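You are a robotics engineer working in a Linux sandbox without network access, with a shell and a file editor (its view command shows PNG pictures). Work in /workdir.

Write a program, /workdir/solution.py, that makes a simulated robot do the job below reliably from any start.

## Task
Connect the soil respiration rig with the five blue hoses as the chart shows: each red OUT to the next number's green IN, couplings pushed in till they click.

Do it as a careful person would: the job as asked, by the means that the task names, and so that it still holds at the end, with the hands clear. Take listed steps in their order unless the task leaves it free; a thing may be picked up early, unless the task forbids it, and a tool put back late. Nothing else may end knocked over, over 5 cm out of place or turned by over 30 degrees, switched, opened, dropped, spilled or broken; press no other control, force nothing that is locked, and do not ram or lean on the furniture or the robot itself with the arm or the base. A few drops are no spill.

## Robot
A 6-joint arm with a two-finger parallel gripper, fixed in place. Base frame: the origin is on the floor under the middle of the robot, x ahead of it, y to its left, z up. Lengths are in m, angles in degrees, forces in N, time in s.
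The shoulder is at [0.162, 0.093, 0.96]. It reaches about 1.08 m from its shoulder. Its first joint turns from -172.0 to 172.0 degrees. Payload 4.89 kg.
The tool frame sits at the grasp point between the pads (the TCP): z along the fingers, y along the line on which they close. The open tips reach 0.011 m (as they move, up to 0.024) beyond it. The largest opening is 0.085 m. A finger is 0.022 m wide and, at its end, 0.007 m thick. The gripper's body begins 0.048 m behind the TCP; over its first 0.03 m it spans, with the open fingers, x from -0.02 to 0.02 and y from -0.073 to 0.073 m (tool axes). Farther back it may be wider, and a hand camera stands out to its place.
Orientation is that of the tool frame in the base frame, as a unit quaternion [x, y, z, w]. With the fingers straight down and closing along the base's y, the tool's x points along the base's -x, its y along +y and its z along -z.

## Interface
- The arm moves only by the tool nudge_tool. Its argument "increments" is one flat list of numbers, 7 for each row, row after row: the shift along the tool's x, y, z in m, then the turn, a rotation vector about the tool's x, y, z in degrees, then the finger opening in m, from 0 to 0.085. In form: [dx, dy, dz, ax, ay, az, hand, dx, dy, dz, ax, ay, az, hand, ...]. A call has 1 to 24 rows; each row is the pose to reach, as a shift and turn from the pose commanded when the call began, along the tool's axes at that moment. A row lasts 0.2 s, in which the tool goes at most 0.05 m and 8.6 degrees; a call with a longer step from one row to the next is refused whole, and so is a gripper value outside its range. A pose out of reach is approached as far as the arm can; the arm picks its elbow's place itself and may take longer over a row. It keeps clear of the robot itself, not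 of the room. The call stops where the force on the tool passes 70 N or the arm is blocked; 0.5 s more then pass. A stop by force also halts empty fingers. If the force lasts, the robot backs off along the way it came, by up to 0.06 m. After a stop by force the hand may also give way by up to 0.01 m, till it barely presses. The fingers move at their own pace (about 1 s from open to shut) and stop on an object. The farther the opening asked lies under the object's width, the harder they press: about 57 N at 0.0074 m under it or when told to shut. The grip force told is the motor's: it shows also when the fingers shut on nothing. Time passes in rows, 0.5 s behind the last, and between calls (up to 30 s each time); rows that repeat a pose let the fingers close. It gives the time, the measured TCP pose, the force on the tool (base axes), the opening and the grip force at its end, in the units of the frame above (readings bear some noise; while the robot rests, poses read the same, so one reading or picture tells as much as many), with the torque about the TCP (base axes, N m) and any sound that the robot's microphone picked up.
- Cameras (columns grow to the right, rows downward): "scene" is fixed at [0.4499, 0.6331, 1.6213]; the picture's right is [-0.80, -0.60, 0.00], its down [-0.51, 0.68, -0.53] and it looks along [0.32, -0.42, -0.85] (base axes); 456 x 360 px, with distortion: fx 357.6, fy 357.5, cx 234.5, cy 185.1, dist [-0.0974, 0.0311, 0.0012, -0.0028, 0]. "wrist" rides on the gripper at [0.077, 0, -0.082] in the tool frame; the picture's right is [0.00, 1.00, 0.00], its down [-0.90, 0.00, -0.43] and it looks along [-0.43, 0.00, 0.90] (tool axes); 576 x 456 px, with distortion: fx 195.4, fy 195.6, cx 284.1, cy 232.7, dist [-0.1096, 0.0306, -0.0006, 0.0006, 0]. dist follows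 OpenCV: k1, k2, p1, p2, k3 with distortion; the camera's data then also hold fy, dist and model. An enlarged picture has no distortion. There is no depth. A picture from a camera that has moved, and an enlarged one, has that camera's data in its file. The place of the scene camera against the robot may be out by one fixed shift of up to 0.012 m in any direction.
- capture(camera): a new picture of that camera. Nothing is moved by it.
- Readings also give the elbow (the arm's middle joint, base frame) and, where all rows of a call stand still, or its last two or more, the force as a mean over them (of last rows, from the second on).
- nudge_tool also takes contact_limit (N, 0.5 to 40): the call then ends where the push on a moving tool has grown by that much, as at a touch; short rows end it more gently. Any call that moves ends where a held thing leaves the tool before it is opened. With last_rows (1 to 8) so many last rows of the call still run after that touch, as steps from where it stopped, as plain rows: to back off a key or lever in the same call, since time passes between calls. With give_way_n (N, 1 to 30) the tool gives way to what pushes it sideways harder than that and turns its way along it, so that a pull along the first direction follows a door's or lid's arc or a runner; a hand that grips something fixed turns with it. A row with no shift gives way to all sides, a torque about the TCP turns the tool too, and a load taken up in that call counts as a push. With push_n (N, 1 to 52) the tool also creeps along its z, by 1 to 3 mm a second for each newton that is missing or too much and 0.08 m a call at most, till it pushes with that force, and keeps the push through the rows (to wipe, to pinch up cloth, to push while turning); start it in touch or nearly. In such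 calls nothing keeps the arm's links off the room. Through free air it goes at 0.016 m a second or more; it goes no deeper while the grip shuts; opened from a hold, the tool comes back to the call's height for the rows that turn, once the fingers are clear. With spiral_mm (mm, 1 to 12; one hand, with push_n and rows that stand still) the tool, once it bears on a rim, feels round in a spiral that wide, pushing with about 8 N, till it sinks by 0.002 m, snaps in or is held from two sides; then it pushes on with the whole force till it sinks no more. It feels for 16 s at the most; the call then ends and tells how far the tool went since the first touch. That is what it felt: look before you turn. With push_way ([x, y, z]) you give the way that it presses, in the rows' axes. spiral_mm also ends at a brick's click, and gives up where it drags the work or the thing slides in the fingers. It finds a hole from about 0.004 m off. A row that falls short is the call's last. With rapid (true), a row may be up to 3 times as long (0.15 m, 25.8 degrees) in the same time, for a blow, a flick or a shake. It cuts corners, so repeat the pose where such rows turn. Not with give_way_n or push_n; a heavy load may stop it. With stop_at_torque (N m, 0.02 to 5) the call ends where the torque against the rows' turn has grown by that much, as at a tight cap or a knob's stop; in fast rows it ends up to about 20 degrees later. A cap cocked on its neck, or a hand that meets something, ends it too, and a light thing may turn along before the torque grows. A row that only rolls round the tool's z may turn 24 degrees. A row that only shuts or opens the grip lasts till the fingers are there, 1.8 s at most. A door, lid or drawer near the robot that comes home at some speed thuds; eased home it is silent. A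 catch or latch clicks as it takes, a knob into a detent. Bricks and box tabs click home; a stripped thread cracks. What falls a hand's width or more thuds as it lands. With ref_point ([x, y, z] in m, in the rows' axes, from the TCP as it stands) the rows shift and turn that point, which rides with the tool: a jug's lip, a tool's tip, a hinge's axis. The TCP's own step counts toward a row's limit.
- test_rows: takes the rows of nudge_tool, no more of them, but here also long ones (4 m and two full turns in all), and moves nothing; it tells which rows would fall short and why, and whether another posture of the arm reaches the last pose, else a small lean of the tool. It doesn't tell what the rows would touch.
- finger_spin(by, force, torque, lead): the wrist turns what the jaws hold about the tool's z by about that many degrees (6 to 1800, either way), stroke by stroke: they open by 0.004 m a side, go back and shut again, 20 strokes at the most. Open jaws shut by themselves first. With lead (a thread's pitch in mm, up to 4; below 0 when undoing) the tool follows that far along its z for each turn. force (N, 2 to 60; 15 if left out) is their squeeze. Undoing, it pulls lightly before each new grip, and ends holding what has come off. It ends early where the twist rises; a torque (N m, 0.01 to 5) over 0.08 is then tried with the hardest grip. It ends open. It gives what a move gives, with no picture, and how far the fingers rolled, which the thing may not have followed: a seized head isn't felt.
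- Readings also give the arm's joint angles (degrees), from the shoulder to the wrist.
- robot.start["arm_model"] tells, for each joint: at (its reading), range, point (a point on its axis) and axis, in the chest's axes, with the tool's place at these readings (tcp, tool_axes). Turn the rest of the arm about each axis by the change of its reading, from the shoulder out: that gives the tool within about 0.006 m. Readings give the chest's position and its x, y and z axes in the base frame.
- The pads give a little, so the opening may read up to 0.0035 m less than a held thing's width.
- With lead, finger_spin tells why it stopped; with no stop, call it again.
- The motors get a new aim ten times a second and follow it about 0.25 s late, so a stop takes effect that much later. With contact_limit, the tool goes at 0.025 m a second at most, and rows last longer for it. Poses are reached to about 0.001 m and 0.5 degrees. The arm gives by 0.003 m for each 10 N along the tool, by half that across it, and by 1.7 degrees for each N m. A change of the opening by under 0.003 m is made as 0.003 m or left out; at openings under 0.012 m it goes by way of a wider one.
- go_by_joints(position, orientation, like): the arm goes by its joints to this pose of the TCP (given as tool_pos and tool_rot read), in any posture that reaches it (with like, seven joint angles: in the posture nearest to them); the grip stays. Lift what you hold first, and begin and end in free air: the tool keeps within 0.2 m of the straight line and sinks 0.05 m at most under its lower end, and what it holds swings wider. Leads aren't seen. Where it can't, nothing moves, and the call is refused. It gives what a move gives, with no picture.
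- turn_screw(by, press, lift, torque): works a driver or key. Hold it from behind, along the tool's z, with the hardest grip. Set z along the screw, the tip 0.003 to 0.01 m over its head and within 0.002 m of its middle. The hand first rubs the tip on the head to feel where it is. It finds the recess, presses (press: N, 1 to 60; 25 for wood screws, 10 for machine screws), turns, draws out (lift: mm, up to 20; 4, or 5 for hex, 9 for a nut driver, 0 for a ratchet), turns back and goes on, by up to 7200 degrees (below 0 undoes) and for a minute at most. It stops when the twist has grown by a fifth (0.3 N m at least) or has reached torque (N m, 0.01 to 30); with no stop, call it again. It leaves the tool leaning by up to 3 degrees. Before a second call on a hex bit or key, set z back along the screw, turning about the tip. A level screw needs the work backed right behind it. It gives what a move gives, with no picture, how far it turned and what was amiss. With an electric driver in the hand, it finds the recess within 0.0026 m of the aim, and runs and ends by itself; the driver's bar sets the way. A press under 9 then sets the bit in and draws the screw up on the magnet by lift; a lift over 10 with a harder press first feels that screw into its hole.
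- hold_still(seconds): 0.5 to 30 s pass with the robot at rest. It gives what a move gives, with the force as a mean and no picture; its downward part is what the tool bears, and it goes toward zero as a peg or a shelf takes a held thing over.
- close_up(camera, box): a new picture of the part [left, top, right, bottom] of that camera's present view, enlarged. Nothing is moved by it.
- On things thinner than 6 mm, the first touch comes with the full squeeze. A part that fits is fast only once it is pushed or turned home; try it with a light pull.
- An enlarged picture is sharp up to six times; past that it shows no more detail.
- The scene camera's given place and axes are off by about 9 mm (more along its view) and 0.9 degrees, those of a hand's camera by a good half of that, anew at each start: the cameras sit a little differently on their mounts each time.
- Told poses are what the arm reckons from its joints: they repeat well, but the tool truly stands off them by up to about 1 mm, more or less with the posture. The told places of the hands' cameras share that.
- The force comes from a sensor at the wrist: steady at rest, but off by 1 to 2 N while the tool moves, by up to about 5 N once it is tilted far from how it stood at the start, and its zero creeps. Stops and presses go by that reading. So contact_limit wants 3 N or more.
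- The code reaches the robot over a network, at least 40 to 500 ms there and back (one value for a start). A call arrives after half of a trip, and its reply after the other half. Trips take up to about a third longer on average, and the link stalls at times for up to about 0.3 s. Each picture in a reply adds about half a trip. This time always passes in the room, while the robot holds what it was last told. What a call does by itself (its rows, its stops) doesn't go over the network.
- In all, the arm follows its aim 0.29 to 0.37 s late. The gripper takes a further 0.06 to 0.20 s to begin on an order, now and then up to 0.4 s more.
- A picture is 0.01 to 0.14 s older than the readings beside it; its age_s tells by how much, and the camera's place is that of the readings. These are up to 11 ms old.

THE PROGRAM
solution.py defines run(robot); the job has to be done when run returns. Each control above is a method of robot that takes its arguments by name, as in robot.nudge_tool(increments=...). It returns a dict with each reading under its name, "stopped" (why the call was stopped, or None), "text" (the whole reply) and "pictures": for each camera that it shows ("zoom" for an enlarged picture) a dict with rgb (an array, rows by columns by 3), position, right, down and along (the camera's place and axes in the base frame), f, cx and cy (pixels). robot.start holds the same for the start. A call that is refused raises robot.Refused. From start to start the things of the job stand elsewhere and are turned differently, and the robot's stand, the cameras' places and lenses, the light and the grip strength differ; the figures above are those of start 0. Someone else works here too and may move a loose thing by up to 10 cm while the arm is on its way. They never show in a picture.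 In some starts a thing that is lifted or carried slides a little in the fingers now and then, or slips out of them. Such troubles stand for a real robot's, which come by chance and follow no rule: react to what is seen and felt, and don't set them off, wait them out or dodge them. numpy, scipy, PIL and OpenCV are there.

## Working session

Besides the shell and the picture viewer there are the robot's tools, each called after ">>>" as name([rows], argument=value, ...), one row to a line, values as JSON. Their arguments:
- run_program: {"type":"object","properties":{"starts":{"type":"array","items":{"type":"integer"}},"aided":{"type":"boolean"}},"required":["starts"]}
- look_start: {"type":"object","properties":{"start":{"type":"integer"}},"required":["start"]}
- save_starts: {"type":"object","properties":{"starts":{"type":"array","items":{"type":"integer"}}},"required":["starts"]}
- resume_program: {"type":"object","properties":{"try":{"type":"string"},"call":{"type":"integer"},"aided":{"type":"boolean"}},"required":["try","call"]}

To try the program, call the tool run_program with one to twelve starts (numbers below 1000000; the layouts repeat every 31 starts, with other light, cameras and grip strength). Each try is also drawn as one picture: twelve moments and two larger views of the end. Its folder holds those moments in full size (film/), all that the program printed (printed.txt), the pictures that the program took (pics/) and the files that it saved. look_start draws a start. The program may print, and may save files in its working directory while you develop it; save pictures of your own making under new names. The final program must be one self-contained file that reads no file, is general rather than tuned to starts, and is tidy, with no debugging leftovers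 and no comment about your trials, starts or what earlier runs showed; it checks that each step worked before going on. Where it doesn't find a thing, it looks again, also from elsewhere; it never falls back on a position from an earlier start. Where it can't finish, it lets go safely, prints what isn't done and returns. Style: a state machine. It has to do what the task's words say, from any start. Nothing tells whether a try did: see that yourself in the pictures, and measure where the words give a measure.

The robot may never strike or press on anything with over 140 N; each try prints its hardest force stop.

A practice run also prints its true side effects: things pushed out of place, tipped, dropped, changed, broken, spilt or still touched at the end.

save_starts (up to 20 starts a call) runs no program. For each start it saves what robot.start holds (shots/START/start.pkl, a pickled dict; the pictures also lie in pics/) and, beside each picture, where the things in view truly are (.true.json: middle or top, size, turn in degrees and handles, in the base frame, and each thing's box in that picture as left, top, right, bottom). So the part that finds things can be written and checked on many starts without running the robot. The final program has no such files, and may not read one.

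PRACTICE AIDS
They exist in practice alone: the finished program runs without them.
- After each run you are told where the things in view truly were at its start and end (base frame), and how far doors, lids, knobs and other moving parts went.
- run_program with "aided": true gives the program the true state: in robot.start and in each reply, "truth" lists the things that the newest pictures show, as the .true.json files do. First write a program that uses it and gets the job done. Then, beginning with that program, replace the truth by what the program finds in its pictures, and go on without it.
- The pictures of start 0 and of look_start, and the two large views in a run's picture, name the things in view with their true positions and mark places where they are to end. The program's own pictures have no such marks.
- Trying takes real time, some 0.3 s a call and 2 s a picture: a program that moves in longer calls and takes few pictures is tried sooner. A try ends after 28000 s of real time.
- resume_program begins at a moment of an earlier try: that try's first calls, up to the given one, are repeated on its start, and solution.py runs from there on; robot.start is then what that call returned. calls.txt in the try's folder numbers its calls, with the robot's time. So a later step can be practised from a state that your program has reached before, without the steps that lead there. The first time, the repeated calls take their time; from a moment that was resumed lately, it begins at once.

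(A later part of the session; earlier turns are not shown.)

>>> run_program(starts=[20,21,22,23,24,25], aided=false)

```text
start 20: the program ran to its end; ended at 1006 s after 711 calls; force stops 0; side effects: none; picture: runs/037_start20/film.png
truly, at the start (base frame, m): air hose middle [0.663, 0.458, 0.744]; hose coupling middle [0.767, 0.448, 0.748], turned -115.0 degrees; hose coupling middle [0.737, 0.383, 0.748], turned -115.0 degrees; air hose middle [0.643, 0.254, 0.744]; hose coupling middle [0.742, 0.289, 0.748], turned -91.0 degrees; hose coupling middle [0.741, 0.217, 0.748], turned -91.0 degrees; air hose middle [0.681, 0.13, 0.744]; hose coupling middle [0.78, 0.164, 0.748], turned -91.0 degrees; hose coupling middle [0.779, 0.092, 0.748], turned -91.0 degrees; air hose middle [0.694, -0.026, 0.744]; hose coupling middle [0.794, 0.005, 0.748], turned -93.0 degrees; hose coupling middle [0.791, -0.067, 0.748], turned -93.0 degrees; air hose middle [0.683, -0.174, 0.744]; hose coupling middle [0.777, -0.128, 0.748], turned -84.0 degrees; hose coupling middle [0.785, -0.199, 0.748], turned -84.0 degrees
truly, at the end (base frame, m): air hose middle [0.914, 0.171, 0.955]; hose coupling middle [0.91, 0.111, 0.859], turned 132.0 degrees; hose coupling middle [0.91, 0.228, 0.859], turned 117.0 degrees; air hose middle [0.914, 0.388, 0.957]; hose coupling middle [0.91, 0.347, 0.859], turned 130.0 degrees; hose coupling middle [0.91, 0.425, 0.859], turned 119.0 degrees; air hose middle [0.914, -0.063, 0.955]; hose coupling middle [0.91, -0.125, 0.859], turned 139.0 degrees; hose coupling middle [0.91, -0.007, 0.859], turned 125.0 degrees; air hose middle [0.913, 0.013, 0.955]; hose coupling middle [0.91, -0.047, 0.859], turned 119.0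 degrees; hose coupling middle [0.91, 0.07, 0.859], turned 141.0 degrees; air hose middle [0.914, 0.25, 0.955]; hose coupling middle [0.91, 0.189, 0.859], turned 142.0 degrees; hose coupling middle [0.91, 0.306, 0.859], turned 127.0 degrees; soil respiration rig middle [0.93, 0.15, 0.793], turned -90.0 degrees
All five hoses are connected.

start 21: the program ran to its end; ended at 958 s after 697 calls; force stops 0; side effects: none; picture: runs/037_start21/film.png
truly, at the start (base frame, m): air hose middle [0.654, 0.414, 0.744]; hose coupling middle [0.724, 0.492, 0.748], turned -62.0 degrees; hose coupling middle [0.758, 0.429, 0.748], turned -62.0 degrees; air hose middle [0.677, 0.302, 0.744]; hose coupling middle [0.773, 0.343, 0.748], turned -87.0 degrees; hose coupling middle [0.777, 0.271, 0.748], turned -87.0 degrees; air hose middle [0.678, 0.169, 0.744]; hose coupling middle [0.777, 0.204, 0.748], turned -91.0 degrees; hose coupling middle [0.777, 0.132, 0.748], turned -91.0 degrees; air hose middle [0.665, 0.054, 0.744]; hose coupling middle [0.765, 0.084, 0.748], turned -93.0 degrees; hose coupling middle [0.761, 0.012, 0.748], turned -93.0 degrees; air hose middle [0.656, -0.091, 0.744]; hose coupling middle [0.761, -0.084, 0.748], turned -106.0 degrees; hose coupling middle [0.74, -0.153, 0.748], turned -106.0 degrees
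truly, at the end (base frame, m): air hose middle [0.864, 0.221, 0.955]; hose coupling middle [0.86, 0.161, 0.859], turned 125.0 degrees; hose coupling middle [0.86, 0.279, 0.859], turned 127.0 degrees; air hose middle [0.864, 0.438, 0.957]; hose coupling middle [0.86, 0.397, 0.859], turned 132.0 degrees; hose coupling middle [0.86, 0.475, 0.859], turned 121.0 degrees; air hose middle [0.864, 0.3, 0.955]; hose coupling middle [0.86, 0.239, 0.859], turned 134.0 degrees; hose coupling middle [0.86, 0.356, 0.859], turned 130.0 degrees; air hose middle [0.863, -0.015, 0.955]; hose coupling middle [0.86, -0.075, 0.859], turned 125.0 degrees; hose coupling middle [0.86, 0.043, 0.859], turned 126.0 degrees; air hose middle [0.863, 0.064, 0.956]; hose coupling middle [0.86, 0.004, 0.86], turned 119.0 degrees; hose coupling middle [0.86, 0.121, 0.859], turned 142.0 degrees; soil respiration rig middle [0.88, 0.2, 0.793], turned -90.0 degrees
All five hoses are connected.

start 22: the program ran to its end; ended at 1306 s after 738 calls; force stops 0; side effects: none; picture: runs/037_start22/film.png
truly, at the start (base frame, m): air hose middle [0.653, 0.506, 0.744]; hose coupling middle [0.757, 0.491, 0.748], turned -118.0 degrees; hose coupling middle [0.723, 0.428, 0.748], turned -118.0 degrees; air hose middle [0.629, 0.295, 0.744]; hose coupling middle [0.731, 0.32, 0.748], turned -97.0 degrees; hose coupling middle [0.723, 0.248, 0.748], turned -97.0 degrees; air hose middle [0.67, 0.203, 0.744]; hose coupling middle [0.774, 0.199, 0.748], turned -113.0 degrees; hose coupling middle [0.747, 0.132, 0.748], turned -113.0 degrees; air hose middle [0.598, 0.015, 0.744]; hose coupling middle [0.688, 0.07, 0.748], turned -79.0 degrees; hose coupling middle [0.702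, 0.0, 0.748], turned -79.0 degrees; air hose middle [0.603, -0.096, 0.744]; hose coupling middle [0.703, -0.065, 0.748], turned -93.0 degrees; hose coupling middle [0.7, -0.137, 0.748], turned -93.0 degrees; soil respiration rig middle [0.88, 0.15, 0.793], turned -90.0 degrees
truly, at the end (base frame, m): air hose middle [0.864, 0.171, 0.955]; hose coupling middle [0.86, 0.111, 0.859], turned 123.0 degrees; hose coupling middle [0.86, 0.229, 0.859], turned 124.0 degrees; air hose middle [0.864, 0.014, 0.955]; hose coupling middle [0.86, -0.047, 0.859], turned 148.0 degrees; hose coupling middle [0.86, 0.071, 0.859], turned 143.0 degrees; air hose middle [0.865, -0.064, 0.955]; hose coupling middle [0.86, -0.125, 0.859], turned 133.0 degrees; hose coupling middle [0.86, -0.007, 0.859], turned 118.0 degrees; air hose middle [0.863, 0.249, 0.955]; hose coupling middle [0.86, 0.189, 0.859], turned 114.0 degrees; hose coupling middle [0.86, 0.307, 0.859], turned 139.0 degrees; air hose middle [0.864, 0.388, 0.957]; hose coupling middle [0.86, 0.347, 0.859], turned 128.0 degrees; hose coupling middle [0.86, 0.425, 0.859], turned 128.0 degrees; soil respiration rig middle [0.88, 0.15, 0.793], turned -90.0 degrees
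All five hoses are connected.

start 23: the program ran to its end; ended at 1097 s after 690 calls; force stops 0; side effects: none; picture: runs/037_start23/film.png
truly, at the start (base frame, m): air hose middle [0.556, 0.384, 0.744]; hose coupling middle [0.661, 0.374, 0.748], turned -115.0 degrees; hose coupling middle [0.63, 0.309, 0.748], turned -115.0 degrees; air hose middle [0.508, 0.18, 0.745]; hose coupling middle [0.603, 0.226, 0.748], turned -84.0 degrees; hose coupling middle [0.609, 0.154, 0.749], turned -84.0 degrees; air hose middle [0.595, 0.136, 0.745]; hose coupling middle [0.685, 0.153, 0.748], turned -93.0 degrees; hose coupling middle [0.682, 0.081, 0.748], turned -92.0 degrees; air hose middle [0.608, -0.012, 0.744]; hose coupling middle [0.709, 0.015, 0.748], turned -95.0 degrees; hose coupling middle [0.703, -0.057, 0.748], turned -95.0 degrees; air hose middle [0.608, -0.136, 0.744]; hose coupling middle [0.713, -0.145, 0.748], turned -115.0 degrees; hose coupling middle [0.683, -0.211, 0.748], turned -115.0 degrees
truly, at the end (base frame, m): air hose middle [0.814, 0.388, 0.957]; hose coupling middle [0.81, 0.347, 0.859], turned 131.0 degrees; hose coupling middle [0.81, 0.425, 0.859], turned 120.0 degrees; air hose middle [0.814, 0.014, 0.955]; hose coupling middle [0.81, -0.047, 0.859], turned 141.0 degrees; hose coupling middle [0.81, 0.071, 0.859], turned 121.0 degrees; air hose middle [0.825, -0.074, 0.947]; hose coupling middle [0.81, -0.125, 0.859], turned 143.0 degrees; hose coupling middle [0.81, -0.007, 0.859], turned 145.0 degrees; air hose middle [0.814, 0.25, 0.955]; hose coupling middle [0.81, 0.189, 0.859], turned 130.0 degrees; hose coupling middle [0.81, 0.307, 0.859], turned 126.0 degrees; air hose middle [0.815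, 0.171, 0.955]; hose coupling middle [0.81, 0.111, 0.859], turned 112.0 degrees; hose coupling middle [0.81, 0.229, 0.859], turned 99.0 degrees; soil respiration rig middle [0.83, 0.15, 0.793], turned -90.0 degrees
All five hoses are connected.

start 24: the program ran to its end; ended at 1179 s after 805 calls; force stops 0; side effects: none; picture: runs/037_start24/film.png
truly, at the start (base frame, m): air hose middle [0.677, 0.483, 0.744]; hose coupling middle [0.779, 0.461, 0.748], turned -122.0 degrees; hose coupling middle [0.741, 0.4, 0.748], turned -122.0 degrees; air hose middle [0.699, 0.265, 0.744]; hose coupling middle [0.795, 0.307, 0.748], turned -87.0 degrees; hose coupling middle [0.799, 0.235, 0.748], turned -86.0 degrees; air hose middle [0.67, 0.113, 0.744]; hose coupling middle [0.765, 0.158, 0.748], turned -85.0 degrees; hose coupling middle [0.772, 0.086, 0.748], turned -85.0 degrees; air hose middle [0.676, -0.018, 0.744]; hose coupling middle [0.768, 0.033, 0.748], turned -81.0 degrees; hose coupling middle [0.779, -0.038, 0.748], turned -81.0 degrees; air hose middle [0.602, -0.05, 0.747]; hose coupling middle [0.695, -0.011, 0.749], turned -87.0 degrees; hose coupling middle [0.705, -0.062, 0.748], turned -78.0 degrees
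truly, at the end (base frame, m): air hose middle [0.914, -0.064, 0.955]; hose coupling middle [0.91, -0.125, 0.859], turned 136.0 degrees; hose coupling middle [0.91, -0.007, 0.859], turned 121.0 degrees; air hose middle [0.915, 0.172, 0.955]; hose coupling middle [0.91, 0.111, 0.859], turned 132.0 degrees; hose coupling middle [0.91, 0.228, 0.859], turned 119.0 degrees; air hose middle [0.913, 0.013, 0.955]; hose coupling middle [0.91, -0.047, 0.859], turned 126.0 degrees; hose coupling middle [0.91, 0.071, 0.859], turned 137.0 degrees; air hose middle [0.913, 0.249, 0.955]; hose coupling middle [0.91, 0.189, 0.859], turned 124.0 degrees; hose coupling middle [0.91, 0.306, 0.859], turned 132.0 degrees; air hose middle [0.914, 0.387, 0.957]; hose coupling middle [0.91, 0.347, 0.859], turned 123.0 degrees; hose coupling middle [0.91, 0.425, 0.859], turned 126.0 degrees; soil respiration rig middle [0.93, 0.15, 0.793], turned -90.0 degrees
PICK: the arm stopped in row 7: the held thing left the tool
BRING: the arm stopped in row 9: the held thing left the tool
PICK: the arm stopped in row 6: the held thing left the tool
All five hoses are connected.

start 25: the program ran to its end; ended at 1088 s after 671 calls; force stops 0; side effects: none; picture: runs/037_start25/film.png
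truly, at the start (base frame, m): air hose middle [0.573, 0.631, 0.744]; hose coupling middle [0.674, 0.601, 0.748], turned -126.0 degrees; hose coupling middle [0.631, 0.543, 0.748], turned -126.0 degrees; air hose middle [0.542, 0.453, 0.744]; hose coupling middle [0.645, 0.47, 0.748], turned -101.0 degrees; hose coupling middle [0.631, 0.399, 0.748], turned -101.0 degrees; air hose middle [0.612, 0.271, 0.744]; hose coupling middle [0.678, 0.352, 0.748], turned -59.0 degrees; hose coupling middle [0.715, 0.29, 0.748], turned -59.0 degrees; air hose middle [0.556, 0.138, 0.744]; hose coupling middle [0.638, 0.204, 0.748], turned -71.0 degrees; hose coupling middle [0.661, 0.136, 0.748], turned -71.0 degrees; air hose middle [0.557, -0.004, 0.744]; hose coupling middle [0.619, 0.08, 0.748], turned -57.0 degrees; hose coupling middle [0.659, 0.019, 0.748], turned -57.0 degrees
truly, at the end (base frame, m): air hose middle [0.814, 0.086, 0.955]; hose coupling middle [0.81, 0.025, 0.859], turned 135.0 degrees; hose coupling middle [0.81, 0.143, 0.859], turned 119.0 degrees; air hose middle [0.814, 0.4, 0.955]; hose coupling middle [0.81, 0.339, 0.859], turned 145.0 degrees; hose coupling middle [0.81, 0.456, 0.859], turned 123.0 degrees; air hose middle [0.813, 0.163, 0.955]; hose coupling middle [0.81, 0.103, 0.859], turned 131.0 degrees; hose coupling middle [0.81, 0.22, 0.859], turned 140.0 degrees; air hose middle [0.815, 0.321, 0.955]; hose coupling middle [0.81, 0.261, 0.859], turned 130.0 degrees; hose coupling middle [0.81, 0.378, 0.859], turned 115.0 degrees; air hose middle [0.814, 0.537, 0.957]; hose coupling middle [0.81, 0.497, 0.859], turned 129.0 degrees; hose coupling middle [0.81, 0.575, 0.859], turned 131.0 degrees; soil respiration rig middle [0.83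, 0.3, 0.793], turned -90.0 degrees
All five hoses are connected.
```

```bash
cd /workdir && ls runs/037_start21 runs/037_start21/film; head -5 runs/037_start21/calls.txt; for s in 20 21 22 23 24 25; do echo $s snaps $(grep -c -i "snap" runs/037_start$s/calls.txt) thuds $(grep -c -i thud runs/037_start$s/calls.txt); done
python3 - <<'E'
import cv2,glob,numpy as np
rows=[]
for s in range(20,26):
    fs=sorted(glob.glob(f'/workdir/runs/037_start{s}/pics/*_zoom.png'))
    ims=[cv2.imread(f)[::-1,::-1] for f in (fs[4],fs[1])]
    ims=[(255*(i[20:260]/255.)**0.75).astype(np.uint8) for i in ims]
    r=np.ascontiguousarray(np.hstack(ims)); cv2.putText(r,str(s),(5,25),0,0.9,(0,255,255),2); rows.append(r)
cv2.imwrite('/workdir/pics/m.png',np.vstack(rows))
fs=sorted(glob.glob('/workdir/runs/037_start21/pics/*_zoom.png'))[-6:]
ims=[(255*(cv2.imread(f)[::-1,::-1]/255.)**0.75).astype(np.uint8) for f in fs]
cv2.imwrite('/workdir/pics/m2.png',np.vstack([np.hstack(ims[0::2]),np.hstack(ims[1::2])]))
E
```

```text
runs/037_start21:
calls.txt
film
film.png
pics
printed.txt
solution.py

runs/037_start21/film:
00_0s.png
01_42s.png
02_91s.png
03_116s.png
04_168s.png
05_237s.png
06_328s.png
07_457s.png
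08_626s.png
09_735s.png
10_862s.png
11_958s.png
1 0.1 s capture
2 1.0 s nudge_tool
3 4.4 s nudge_tool
4 4.4 s close_up
5 4.5 s close_up
20 snaps 0 thuds 0
21 snaps 0 thuds 0
22 snaps 0 thuds 0
23 snaps 0 thuds 0
24 snaps 0 thuds 0
25 snaps 0 thuds 0
```

View /workdir/pics/m.png

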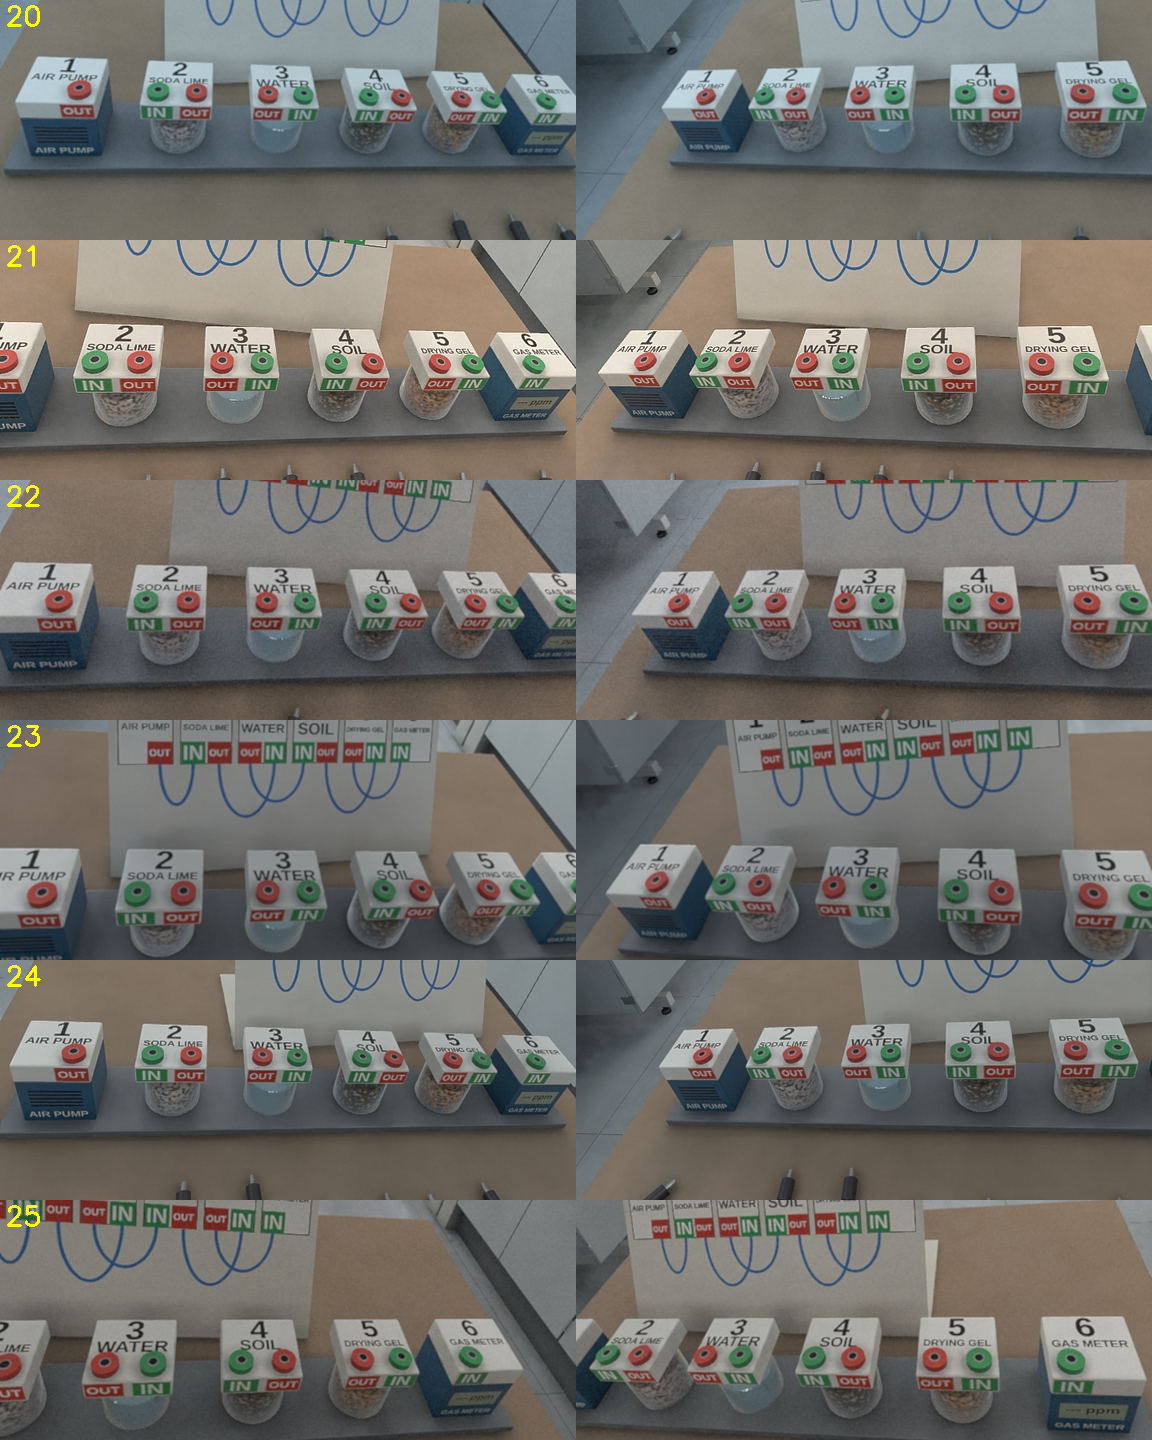

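View /workdir/pics/m2.png

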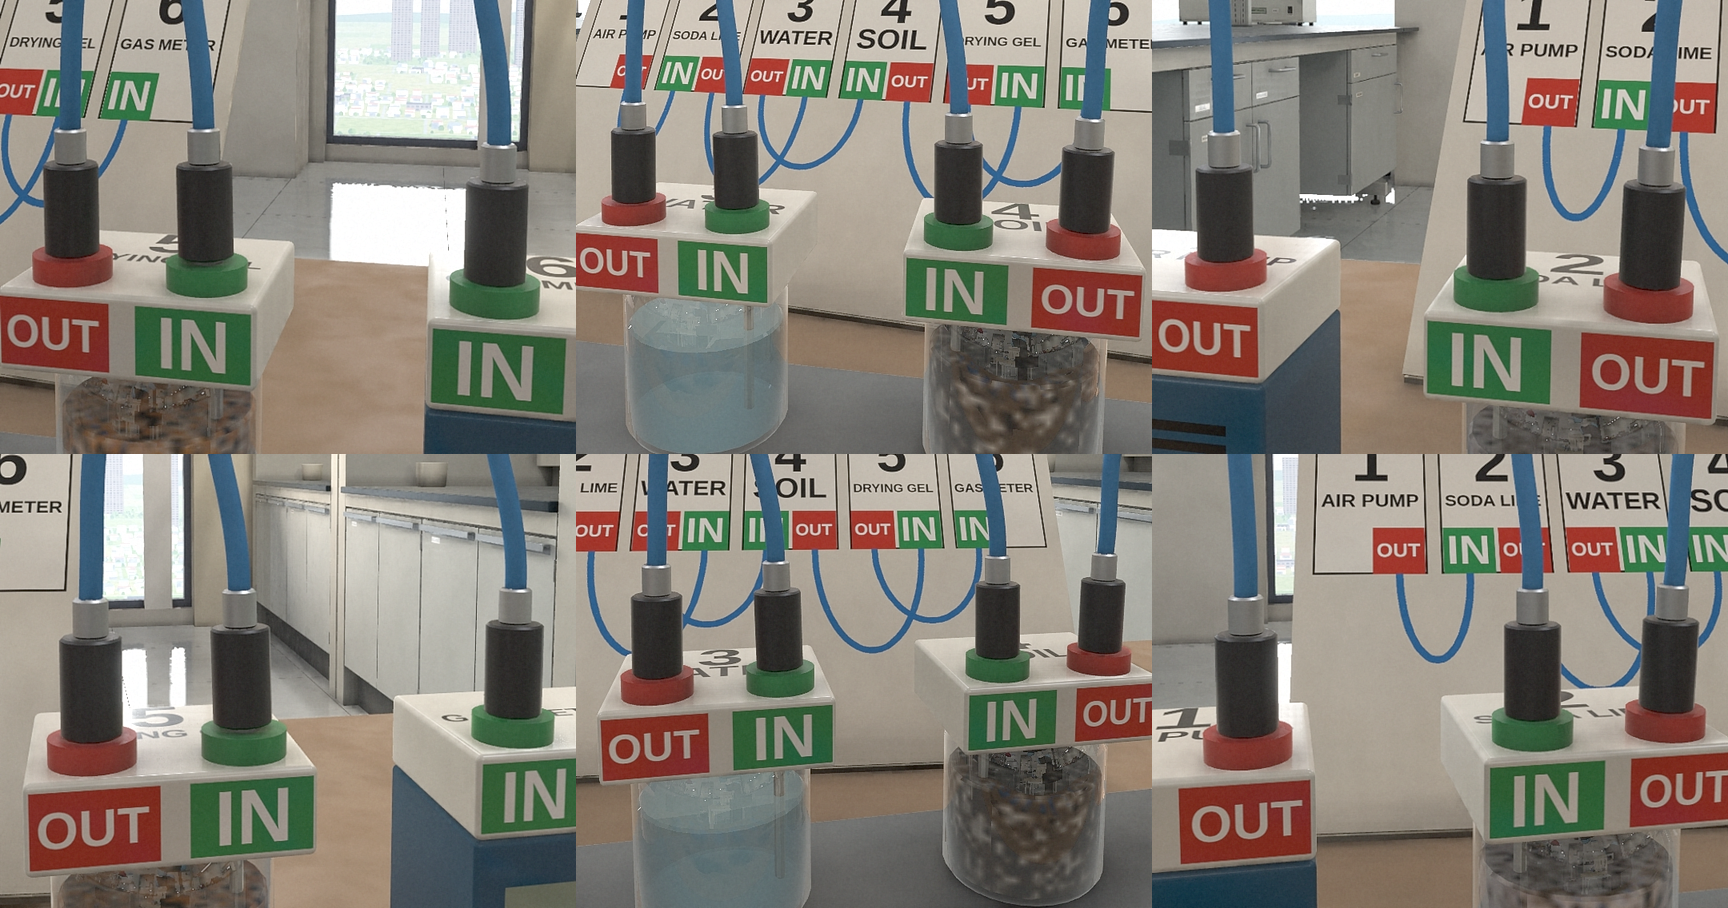

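```bash
cd /workdir && python3 - <<'E'
L=[l.split() for l in open('runs/037_start21/calls.txt')]
out=[];prev=None
for l in L:
    n,t,name=int(l[0]),l[1],l[3]
    if name!=prev: out.append([n,t,name,1]); prev=name
    else: out[-1][3]+=1
print(' | '.join(f"{n} {t}s {name[:5]}x{k}" for n,t,name,k in out if n>400))
E
```

```text
410 557.0s closex1 | 411 558.8s nudgex2 | 413 561.4s closex2 | 415 563.7s nudgex1 | 416 563.7s closex2 | 418 566.0s nudgex1 | 419 566.0s closex2 | 421 568.3s nudgex1 | 422 568.4s closex2 | 424 578.6s nudgex4 | 428 588.4s hold_x1 | 429 588.5s closex1 | 430 590.0s nudgex1 | 431 591.0s hold_x1 | 432 591.0s closex1 | 433 592.8s nudgex9 | 442 614.5s hold_x1 | 443 614.5s closex1 | 444 616.0s nudgex1 | 445 617.5s hold_x1 | 446 617.6s closex1 | 447 619.1s nudgex1 | 448 620.7s hold_x1 | 449 620.8s closex1 | 450 622.1s nudgex4 | 454 629.4s hold_x1 | 455 629.4s closex1 | 456 631.3s nudgex36 | 492 685.0s closex1 | 493 686.8s nudgex1 | 494 686.9s closex1 | 495 688.3s nudgex13 | 508 708.9s closex1 | 509 710.7s nudgex1 | 510 712.2s hold_x1 | 511 713.8s nudgex1 | 512 713.8s closex1 | 513 716.2s nudgex1 | 514 716.3s closex1 | 515 718.4s nudgex3 | 518 722.7s hold_x1 | 519 722.8s closex1 | 520 724.2s nudgex1 | 521 725.2s hold_x1 | 522 725.3s closex1 | 523 727.1s nudgex7 | 530 739.1s hold_x1 | 531 739.2s closex1 | 532 741.5s nudgex26 | 558 772.5s closex1 | 559 774.2s nudgex2 | 561 776.6s closex2 | 563 778.9s nudgex1 | 564 779.0s closex2 | 566 781.3s nudgex1 | 567 781.3s closex2 | 569 783.6s nudgex1 | 570 783.6s closex2 | 572 795.0s nudgex3 | 575 799.3s hold_x1 | 576 799.4s closex1 | 577 800.8s nudgex1 | 578 801.8s hold_x1 | 579 801.9s closex1 | 580 803.6s nudgex9 | 589 824.8s hold_x1 | 590 824.8s closex1 | 591 826.6s nudgex1 | 592 828.1s hold_x1 | 593 828.2s closex1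 | 594 829.8s nudgex1 | 595 831.3s hold_x1 | 596 831.4s closex1 | 597 833.0s nudgex4 | 601 840.9s hold_x1 | 602 840.9s closex1 | 603 843.1s nudgex27 | 630 874.7s closex1 | 631 876.4s nudgex1 | 632 878.0s hold_x1 | 633 879.6s nudgex1 | 634 879.6s closex1 | 635 882.0s nudgex1 | 636 882.1s closex1 | 637 884.6s nudgex3 | 640 889.4s hold_x1 | 641 889.4s closex1 | 642 890.8s nudgex1 | 643 891.9s hold_x1 | 644 891.9s closex1 | 645 893.8s nudgex8 | 653 907.0s hold_x1 | 654 907.1s closex1 | 655 909.3s nudgex26 | 681 939.7s closex1 | 682 941.4s nudgex2 | 684 943.5s closex1 | 685 945.0s nudgex1 | 686 945.1s closex1 | 687 946.8s nudgex2 | 689 948.6s closex1 | 690 950.2s nudgex1 | 691 950.2s closex1 | 692 952.4s nudgex2 | 694 954.2s closex1 | 695 955.8s nudgex1 | 696 955.8s closex1 | 697 957.8s nudgex1
```

```bash
cd /workdir && sed -n 494,508p runs/037_start21/calls.txt && cat > solution.py <<'E'
import numpy as np
from scipy.spatial.transform import Rotation
def run(robot):
    r=robot.start; idle=r['contact_force'][2]; most=52; print('at',r['tool_pos'],'gap',r['finger_gap'],'grip',r['grasp_force'])
    for i in range(12):
        R=Rotation.from_quat(r['tool_rot']).as_matrix()
        row=list(R.T@[0,0,-0.003])+[0,0,0,0.0]
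        r=robot.nudge_tool(increments=row*2)
        f=r.get('mean force',r['contact_force'])[2]-idle
        print(i,r['tool_pos'],round(f,1),r.get('heard'))
        if r.get('heard'): most=28
        if f>=most: break
E
```

```text
494 686.9 s close_up
495 688.3 s nudge_tool
496 691.9 s nudge_tool
497 693.6 s nudge_tool
498 697.1 s nudge_tool
499 698.7 s nudge_tool
500 699.8 s nudge_tool
501 701.0 s nudge_tool
502 702.1 s nudge_tool
503 703.2 s nudge_tool
504 704.4 s nudge_tool
505 705.5 s nudge_tool
506 706.9 s nudge_tool
507 708.8 s nudge_tool
508 708.9 s close_up
```

>>> resume_program(try="runs/037_start21", call=498)

```text
start 21: the program ran to its end; ended at 704 s after 6 calls; force stops 0; side effects: tr hose4 a is still touched; picture: runs/038_start21/film.png
truly, at the start (base frame, m): air hose middle [0.654, 0.414, 0.744]; hose coupling middle [0.724, 0.492, 0.748], turned -62.0 degrees; hose coupling middle [0.758, 0.429, 0.748], turned -62.0 degrees; air hose middle [0.677, 0.302, 0.744]; hose coupling middle [0.773, 0.343, 0.748], turned -87.0 degrees; hose coupling middle [0.777, 0.271, 0.748], turned -87.0 degrees; air hose middle [0.678, 0.169, 0.744]; hose coupling middle [0.777, 0.204, 0.748], turned -91.0 degrees; hose coupling middle [0.777, 0.132, 0.748], turned -91.0 degrees; air hose middle [0.665, 0.054, 0.744]; hose coupling middle [0.765, 0.084, 0.748], turned -93.0 degrees; hose coupling middle [0.761, 0.012, 0.748], turned -93.0 degrees; air hose middle [0.656, -0.091, 0.744]; hose coupling middle [0.761, -0.084, 0.748], turned -106.0 degrees; hose coupling middle [0.74, -0.153, 0.748], turned -106.0 degrees
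truly, at the end (base frame, m): air hose middle [0.864, 0.221, 0.955]; hose coupling middle [0.86, 0.161, 0.859], turned 126.0 degrees; hose coupling middle [0.86, 0.279, 0.859], turned 128.0 degrees; air hose middle [0.864, 0.438, 0.957]; hose coupling middle [0.86, 0.397, 0.859], turned 133.0 degrees; hose coupling middle [0.86, 0.475, 0.859], turned 121.0 degrees; air hose middle [0.864, 0.3, 0.955]; hose coupling middle [0.86, 0.239, 0.859], turned 135.0 degrees; hose coupling middle [0.86, 0.356, 0.859], turned 132.0 degrees; air hose middle [0.665, 0.054, 0.744]; hose coupling middle [0.765, 0.084, 0.748], turned -93.0 degrees; hose coupling middle [0.761, 0.012, 0.748], turned -93.0 degrees; air hose middle [0.832, 0.054, 0.919]; hose coupling middle [0.86, 0.003, 0.859], turned 119.0 degrees; hose coupling middle [0.83, 0.046, 0.799], turned 120.0 degrees; soil respiration rig middle [0.88, 0.2, 0.793], turned -90.0 degrees
at [0.8522, -0.0066, 0.8993] gap 0.0228 grip 0.0
0 [0.8517, -0.006, 0.8976] 4.2 None
1 [0.8514, -0.006, 0.8976] 10.5 None
2 [0.8512, -0.0058, 0.8974] 16.5 None
3 [0.8514, -0.0061, 0.8974] 22.5 None
4 [0.8513, -0.0058, 0.8972] 26.1 snap
5 [0.8511, -0.006, 0.8957] 29.7 None
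```

```bash
cd /workdir && cp final_a.py solution.py && md5sum solution.py
```

```text
4021863d0d767d8f0f4703e8abd80672  solution.py
```

>>> run_program(starts=[26,27,28,29,30], aided=false)

```text
start 26: the program ran to its end; ended at 1134 s after 672 calls; force stops 0; side effects: none; picture: runs/039_start26/film.png
truly, at the start (base frame, m): air hose middle [0.597, 0.379, 0.744]; hose coupling middle [0.669, 0.455, 0.748], turned -63.0 degrees; hose coupling middle [0.701, 0.391, 0.748], turned -63.0 degrees; air hose middle [0.634, 0.279, 0.744]; hose coupling middle [0.732, 0.317, 0.748], turned -89.0 degrees; hose coupling middle [0.733, 0.245, 0.748], turned -89.0 degrees; air hose middle [0.602, 0.115, 0.744]; hose coupling middle [0.706, 0.13, 0.748], turned -102.0 degrees; hose coupling middle [0.691, 0.059, 0.748], turned -102.0 degrees; air hose middle [0.628, -0.074, 0.744]; hose coupling middle [0.702, 0.001, 0.748], turned -66.0 degrees; hose coupling middle [0.733, -0.065, 0.748], turned -64.0 degrees; air hose middle [0.582, -0.128, 0.747]; hose coupling middle [0.67, -0.08, 0.748], turned -81.0 degrees; hose coupling middle [0.684, -0.124, 0.748], turned -69.0 degrees
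truly, at the end (base frame, m): air hose middle [0.815, 0.122, 0.955]; hose coupling middle [0.81, 0.061, 0.859], turned 122.0 degrees; hose coupling middle [0.81, 0.179, 0.859], turned 109.0 degrees; air hose middle [0.814, 0.2, 0.955]; hose coupling middle [0.81, 0.139, 0.859], turned 132.0 degrees; hose coupling middle [0.81, 0.256, 0.859], turned 129.0 degrees; air hose middle [0.814, 0.338, 0.957]; hose coupling middle [0.81, 0.297, 0.859], turned 142.0 degrees; hose coupling middle [0.81, 0.375, 0.859], turned 127.0 degrees; air hose middle [0.811, -0.036, 0.955]; hose coupling middle [0.81, -0.097, 0.859], turned 114.0 degrees; hose coupling middle [0.81, 0.021, 0.859], turned 135.0 degrees; air hose middle [0.815, -0.118, 0.955]; hose coupling middle [0.81, -0.175, 0.859], turned 61.0 degrees; hose coupling middle [0.81, -0.057, 0.859], turned 46.0 degrees; soil respiration rig middle [0.83, 0.1, 0.793], turned -90.0 degrees
All five hoses are connected.

start 27: the program ran to its end; ended at 1174 s after 704 calls; force stops 0; side effects: none; picture: runs/039_start27/film.png
truly, at the start (base frame, m): air hose middle [0.495, 0.464, 0.743]; hose coupling middle [0.595, 0.497, 0.748], turned -92.0 degrees; hose coupling middle [0.592, 0.425, 0.748], turned -92.0 degrees; air hose middle [0.61, 0.397, 0.744]; hose coupling middle [0.714, 0.403, 0.748], turned -107.0 degrees; hose coupling middle [0.694, 0.334, 0.748], turned -107.0 degrees; air hose middle [0.621, 0.217, 0.744]; hose coupling middle [0.726, 0.222, 0.748], turned -108.0 degrees; hose coupling middle [0.704, 0.153, 0.748], turned -108.0 degrees; air hose middle [0.604, 0.043, 0.744]; hose coupling middle [0.696, 0.092, 0.748], turned -82.0 degrees; hose coupling middle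 [0.706, 0.021, 0.748], turned -82.0 degrees; air hose middle [0.558, -0.099, 0.744]; hose coupling middle [0.634, -0.027, 0.748], turned -67.0 degrees; hose coupling middle [0.663, -0.093, 0.748], turned -67.0 degrees
truly, at the end (base frame, m): air hose middle [0.814, 0.221, 0.955]; hose coupling middle [0.81, 0.161, 0.859], turned 130.0 degrees; hose coupling middle [0.81, 0.279, 0.859], turned 116.0 degrees; air hose middle [0.814, 0.064, 0.955]; hose coupling middle [0.81, 0.003, 0.859], turned 134.0 degrees; hose coupling middle [0.81, 0.121, 0.859], turned 130.0 degrees; air hose middle [0.815, -0.013, 0.955]; hose coupling middle [0.81, -0.075, 0.859], turned 136.0 degrees; hose coupling middle [0.81, 0.043, 0.859], turned 122.0 degrees; air hose middle [0.814, 0.299, 0.955]; hose coupling middle [0.81, 0.239, 0.859], turned 130.0 degrees; hose coupling middle [0.81, 0.357, 0.859], turned 125.0 degrees; air hose middle [0.814, 0.438, 0.957]; hose coupling middle [0.81, 0.397, 0.859], turned 129.0 degrees; hose coupling middle [0.81, 0.475, 0.859], turned 131.0 degrees; soil respiration rig middle [0.83, 0.2, 0.793], turned -90.0 degrees
All five hoses are connected.

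start 28: the program ran to its end; ended at 1156 s after 752 calls; force stops 0; side effects: none; picture: runs/039_start28/film.png
truly, at the start (base frame, m): air hose middle [0.722, 0.373, 0.746]; hose coupling middle [0.781, 0.449, 0.748], turned -57.0 degrees; hose coupling middle [0.799, 0.435, 0.748], turned -33.0 degrees; air hose middle [0.75, 0.314, 0.746]; hose coupling middle [0.848, 0.289, 0.748], turned -123.0 degrees; hose coupling middle [0.829, 0.256, 0.748], turned -106.0 degrees; air hose middle [0.713, 0.181, 0.744]; hose coupling middle [0.817, 0.196, 0.748], turned -102.0 degrees; hose coupling middle [0.802, 0.125, 0.748], turned -102.0 degrees; air hose middle [0.734, 0.014, 0.744]; hose coupling middle [0.836, 0.038, 0.748], turned -97.0 degrees; hose coupling middle [0.828, -0.033, 0.748], turned -97.0 degrees; air hose middle [0.651, -0.112, 0.744]; hose coupling middle [0.75, -0.077, 0.748], turned -91.0 degrees; hose coupling middle [0.749, -0.149, 0.748], turned -91.0 degrees
truly, at the end (base frame, m): air hose middle [0.911, 0.014, 0.955]; hose coupling middle [0.91, -0.047, 0.859], turned 112.0 degrees; hose coupling middle [0.91, 0.071, 0.859], turned 133.0 degrees; air hose middle [0.915, 0.171, 0.955]; hose coupling middle [0.91, 0.111, 0.859], turned 113.0 degrees; hose coupling middle [0.91, 0.228, 0.859], turned 105.0 degrees; air hose middle [0.915, -0.067, 0.955]; hose coupling middle [0.91, -0.125, 0.859], turned 73.0 degrees; hose coupling middle [0.91, -0.008, 0.859], turned 53.0 degrees; air hose middle [0.914, 0.249, 0.955]; hose coupling middle [0.91, 0.189, 0.859], turned 124.0 degrees; hose coupling middle [0.91, 0.306, 0.859], turned 133.0 degrees; air hose middle [0.914, 0.387, 0.957]; hose coupling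 middle [0.91, 0.347, 0.859], turned 130.0 degrees; hose coupling middle [0.91, 0.425, 0.859], turned 117.0 degrees; soil respiration rig middle [0.93, 0.15, 0.793], turned -90.0 degrees
PICK: the arm stopped in row 6: the held thing left the tool
All five hoses are connected.

start 29: the program ran to its end; ended at 1235 s after 713 calls; force stops 0; side effects: none; picture: runs/039_start29/film.png
truly, at the start (base frame, m): air hose middle [0.586, 0.441, 0.744]; hose coupling middle [0.689, 0.459, 0.748], turned -100.0 degrees; hose coupling middle [0.676, 0.388, 0.748], turned -100.0 degrees; air hose middle [0.543, 0.318, 0.744]; hose coupling middle [0.648, 0.31, 0.748], turned -115.0 degrees; hose coupling middle [0.618, 0.244, 0.748], turned -115.0 degrees; air hose middle [0.588, 0.129, 0.744]; hose coupling middle [0.69, 0.151, 0.748], turned -98.0 degrees; hose coupling middle [0.681, 0.08, 0.748], turned -98.0 degrees; air hose middle [0.594, 0.007, 0.744]; hose coupling middle [0.698, 0.023, 0.748], turned -101.0 degrees; hose coupling middle [0.684, -0.048, 0.748], turned -101.0 degrees; air hose middle [0.548, -0.108, 0.744]; hose coupling middle [0.652, -0.094, 0.748], turned -102.0 degrees; hose coupling middle [0.637, -0.164, 0.748], turned -102.0 degrees
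truly, at the end (base frame, m): air hose middle [0.814, 0.014, 0.955]; hose coupling middle [0.81, -0.047, 0.859], turned 133.0 degrees; hose coupling middle [0.81, 0.071, 0.859], turned 141.0 degrees; air hose middle [0.813, 0.249, 0.955]; hose coupling middle [0.81, 0.189, 0.859], turned 118.0 degrees; hose coupling middle [0.81, 0.307, 0.859], turned 139.0 degrees; air hose middle [0.814, 0.171, 0.955]; hose coupling middle [0.81, 0.111, 0.859], turned 120.0 degrees; hose coupling middle [0.81, 0.229, 0.859], turned 116.0 degrees; air hose middle [0.815, -0.064, 0.955]; hose coupling middle [0.81, -0.125, 0.859], turned 119.0 degrees; hose coupling middle [0.81, -0.007, 0.859], turned 114.0 degrees; air hose middle [0.814, 0.388, 0.957]; hose coupling middle [0.81, 0.347, 0.859], turned 132.0 degrees; hose coupling middle [0.81, 0.425, 0.859], turned 118.0 degrees; soil respiration rig middle [0.83, 0.15, 0.793], turned -90.0 degrees
All five hoses are connected.

start 30: the program ran to its end; ended at 1102 s after 685 calls; force stops 0; side effects: none; picture: runs/039_start30/film.png
truly, at the start (base frame, m): air hose middle [0.574, 0.453, 0.744]; hose coupling middle [0.654, 0.518, 0.748], turned -69.0 degrees; hose coupling middle [0.671, 0.476, 0.748], turned -57.0 degrees; air hose middle [0.567, 0.35, 0.744]; hose coupling middle [0.668, 0.342, 0.748], turned -115.0 degrees; hose coupling middle [0.65, 0.288, 0.748], turned -107.0 degrees; air hose middle [0.557, 0.194, 0.744]; hose coupling middle [0.655, 0.231, 0.748], turned -89.0 degrees; hose coupling middle [0.656, 0.159, 0.748], turned -89.0 degrees; air hose middle [0.556, 0.101, 0.744]; hose coupling middle [0.659, 0.084, 0.748], turned -119.0 degrees; hose coupling middle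 [0.625, 0.021, 0.748], turned -119.0 degrees; air hose middle [0.489, -0.069, 0.744]; hose coupling middle [0.589, -0.038, 0.748], turned -93.0 degrees; hose coupling middle [0.586, -0.11, 0.748], turned -93.0 degrees
truly, at the end (base frame, m): air hose middle [0.764, 0.301, 0.955]; hose coupling middle [0.76, 0.239, 0.859], turned 142.0 degrees; hose coupling middle [0.76, 0.356, 0.859], turned 135.0 degrees; air hose middle [0.764, 0.221, 0.955]; hose coupling middle [0.76, 0.161, 0.859], turned 133.0 degrees; hose coupling middle [0.76, 0.278, 0.859], turned 122.0 degrees; air hose middle [0.764, 0.064, 0.955]; hose coupling middle [0.76, 0.003, 0.859], turned 141.0 degrees; hose coupling middle [0.76, 0.12, 0.859], turned 138.0 degrees; air hose middle [0.764, -0.013, 0.955]; hose coupling middle [0.76, -0.075, 0.859], turned 148.0 degrees; hose coupling middle [0.76, 0.043, 0.859], turned 132.0 degrees; air hose middle [0.764, 0.438, 0.957]; hose coupling middle [0.76, 0.397, 0.859], turned 133.0 degrees; hose coupling middle [0.76, 0.475, 0.859], turned 123.0 degrees; soil respiration rig middle [0.78, 0.2, 0.793], turned -90.0 degrees
All five hoses are connected.
```

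```bash
cd /workdir && python3 - <<'E'
import cv2,glob,numpy as np
tiles=[]
for s in range(26,31):
    fs=sorted(glob.glob(f'runs/039_start{s}/pics/*_zoom.png'))
    ims=[(255*(cv2.imread(f)[::-1,::-1][60:250]/255.)**0.75).astype(np.uint8) for f in (fs[4],fs[1])]
    r=np.ascontiguousarray(np.hstack(ims)); cv2.putText(r,str(s),(5,25),0,0.9,(0,255,255),2); tiles.append(r)
cv2.imwrite('pics/m.png',np.vstack(tiles))
ends=[]
for s in range(20,31):
    d=glob.glob(f'runs/03[79]_start{s}')[0]
    i=cv2.resize(cv2.imread(sorted(glob.glob(d+'/film/*.png'))[-1]),(456,360)); cv2.putText(i,str(s),(5,28),0,0.9,(0,255,255),2); ends.append(i)
ends.append(np.zeros_like(ends[0]))
cv2.imwrite('pics/m2.png',np.vstack([np.hstack(ends[k:k+4]) for k in (0,4,8)]))
E
md5sum solution.py runs/037_start20/solution.py runs/039_start30/solution.py; cat runs/03[79]_start*/printed.txt | sort | uniq -c
```

```text
4021863d0d767d8f0f4703e8abd80672  solution.py
4021863d0d767d8f0f4703e8abd80672  runs/037_start20/solution.py
4021863d0d767d8f0f4703e8abd80672  runs/039_start30/solution.py
     11 All five hoses are connected.
      1 BRING: the arm stopped in row 9: the held thing left the tool
      2 PICK: the arm stopped in row 6: the held thing left the tool
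      1 PICK: the arm stopped in row 7: the held thing left the tool
```

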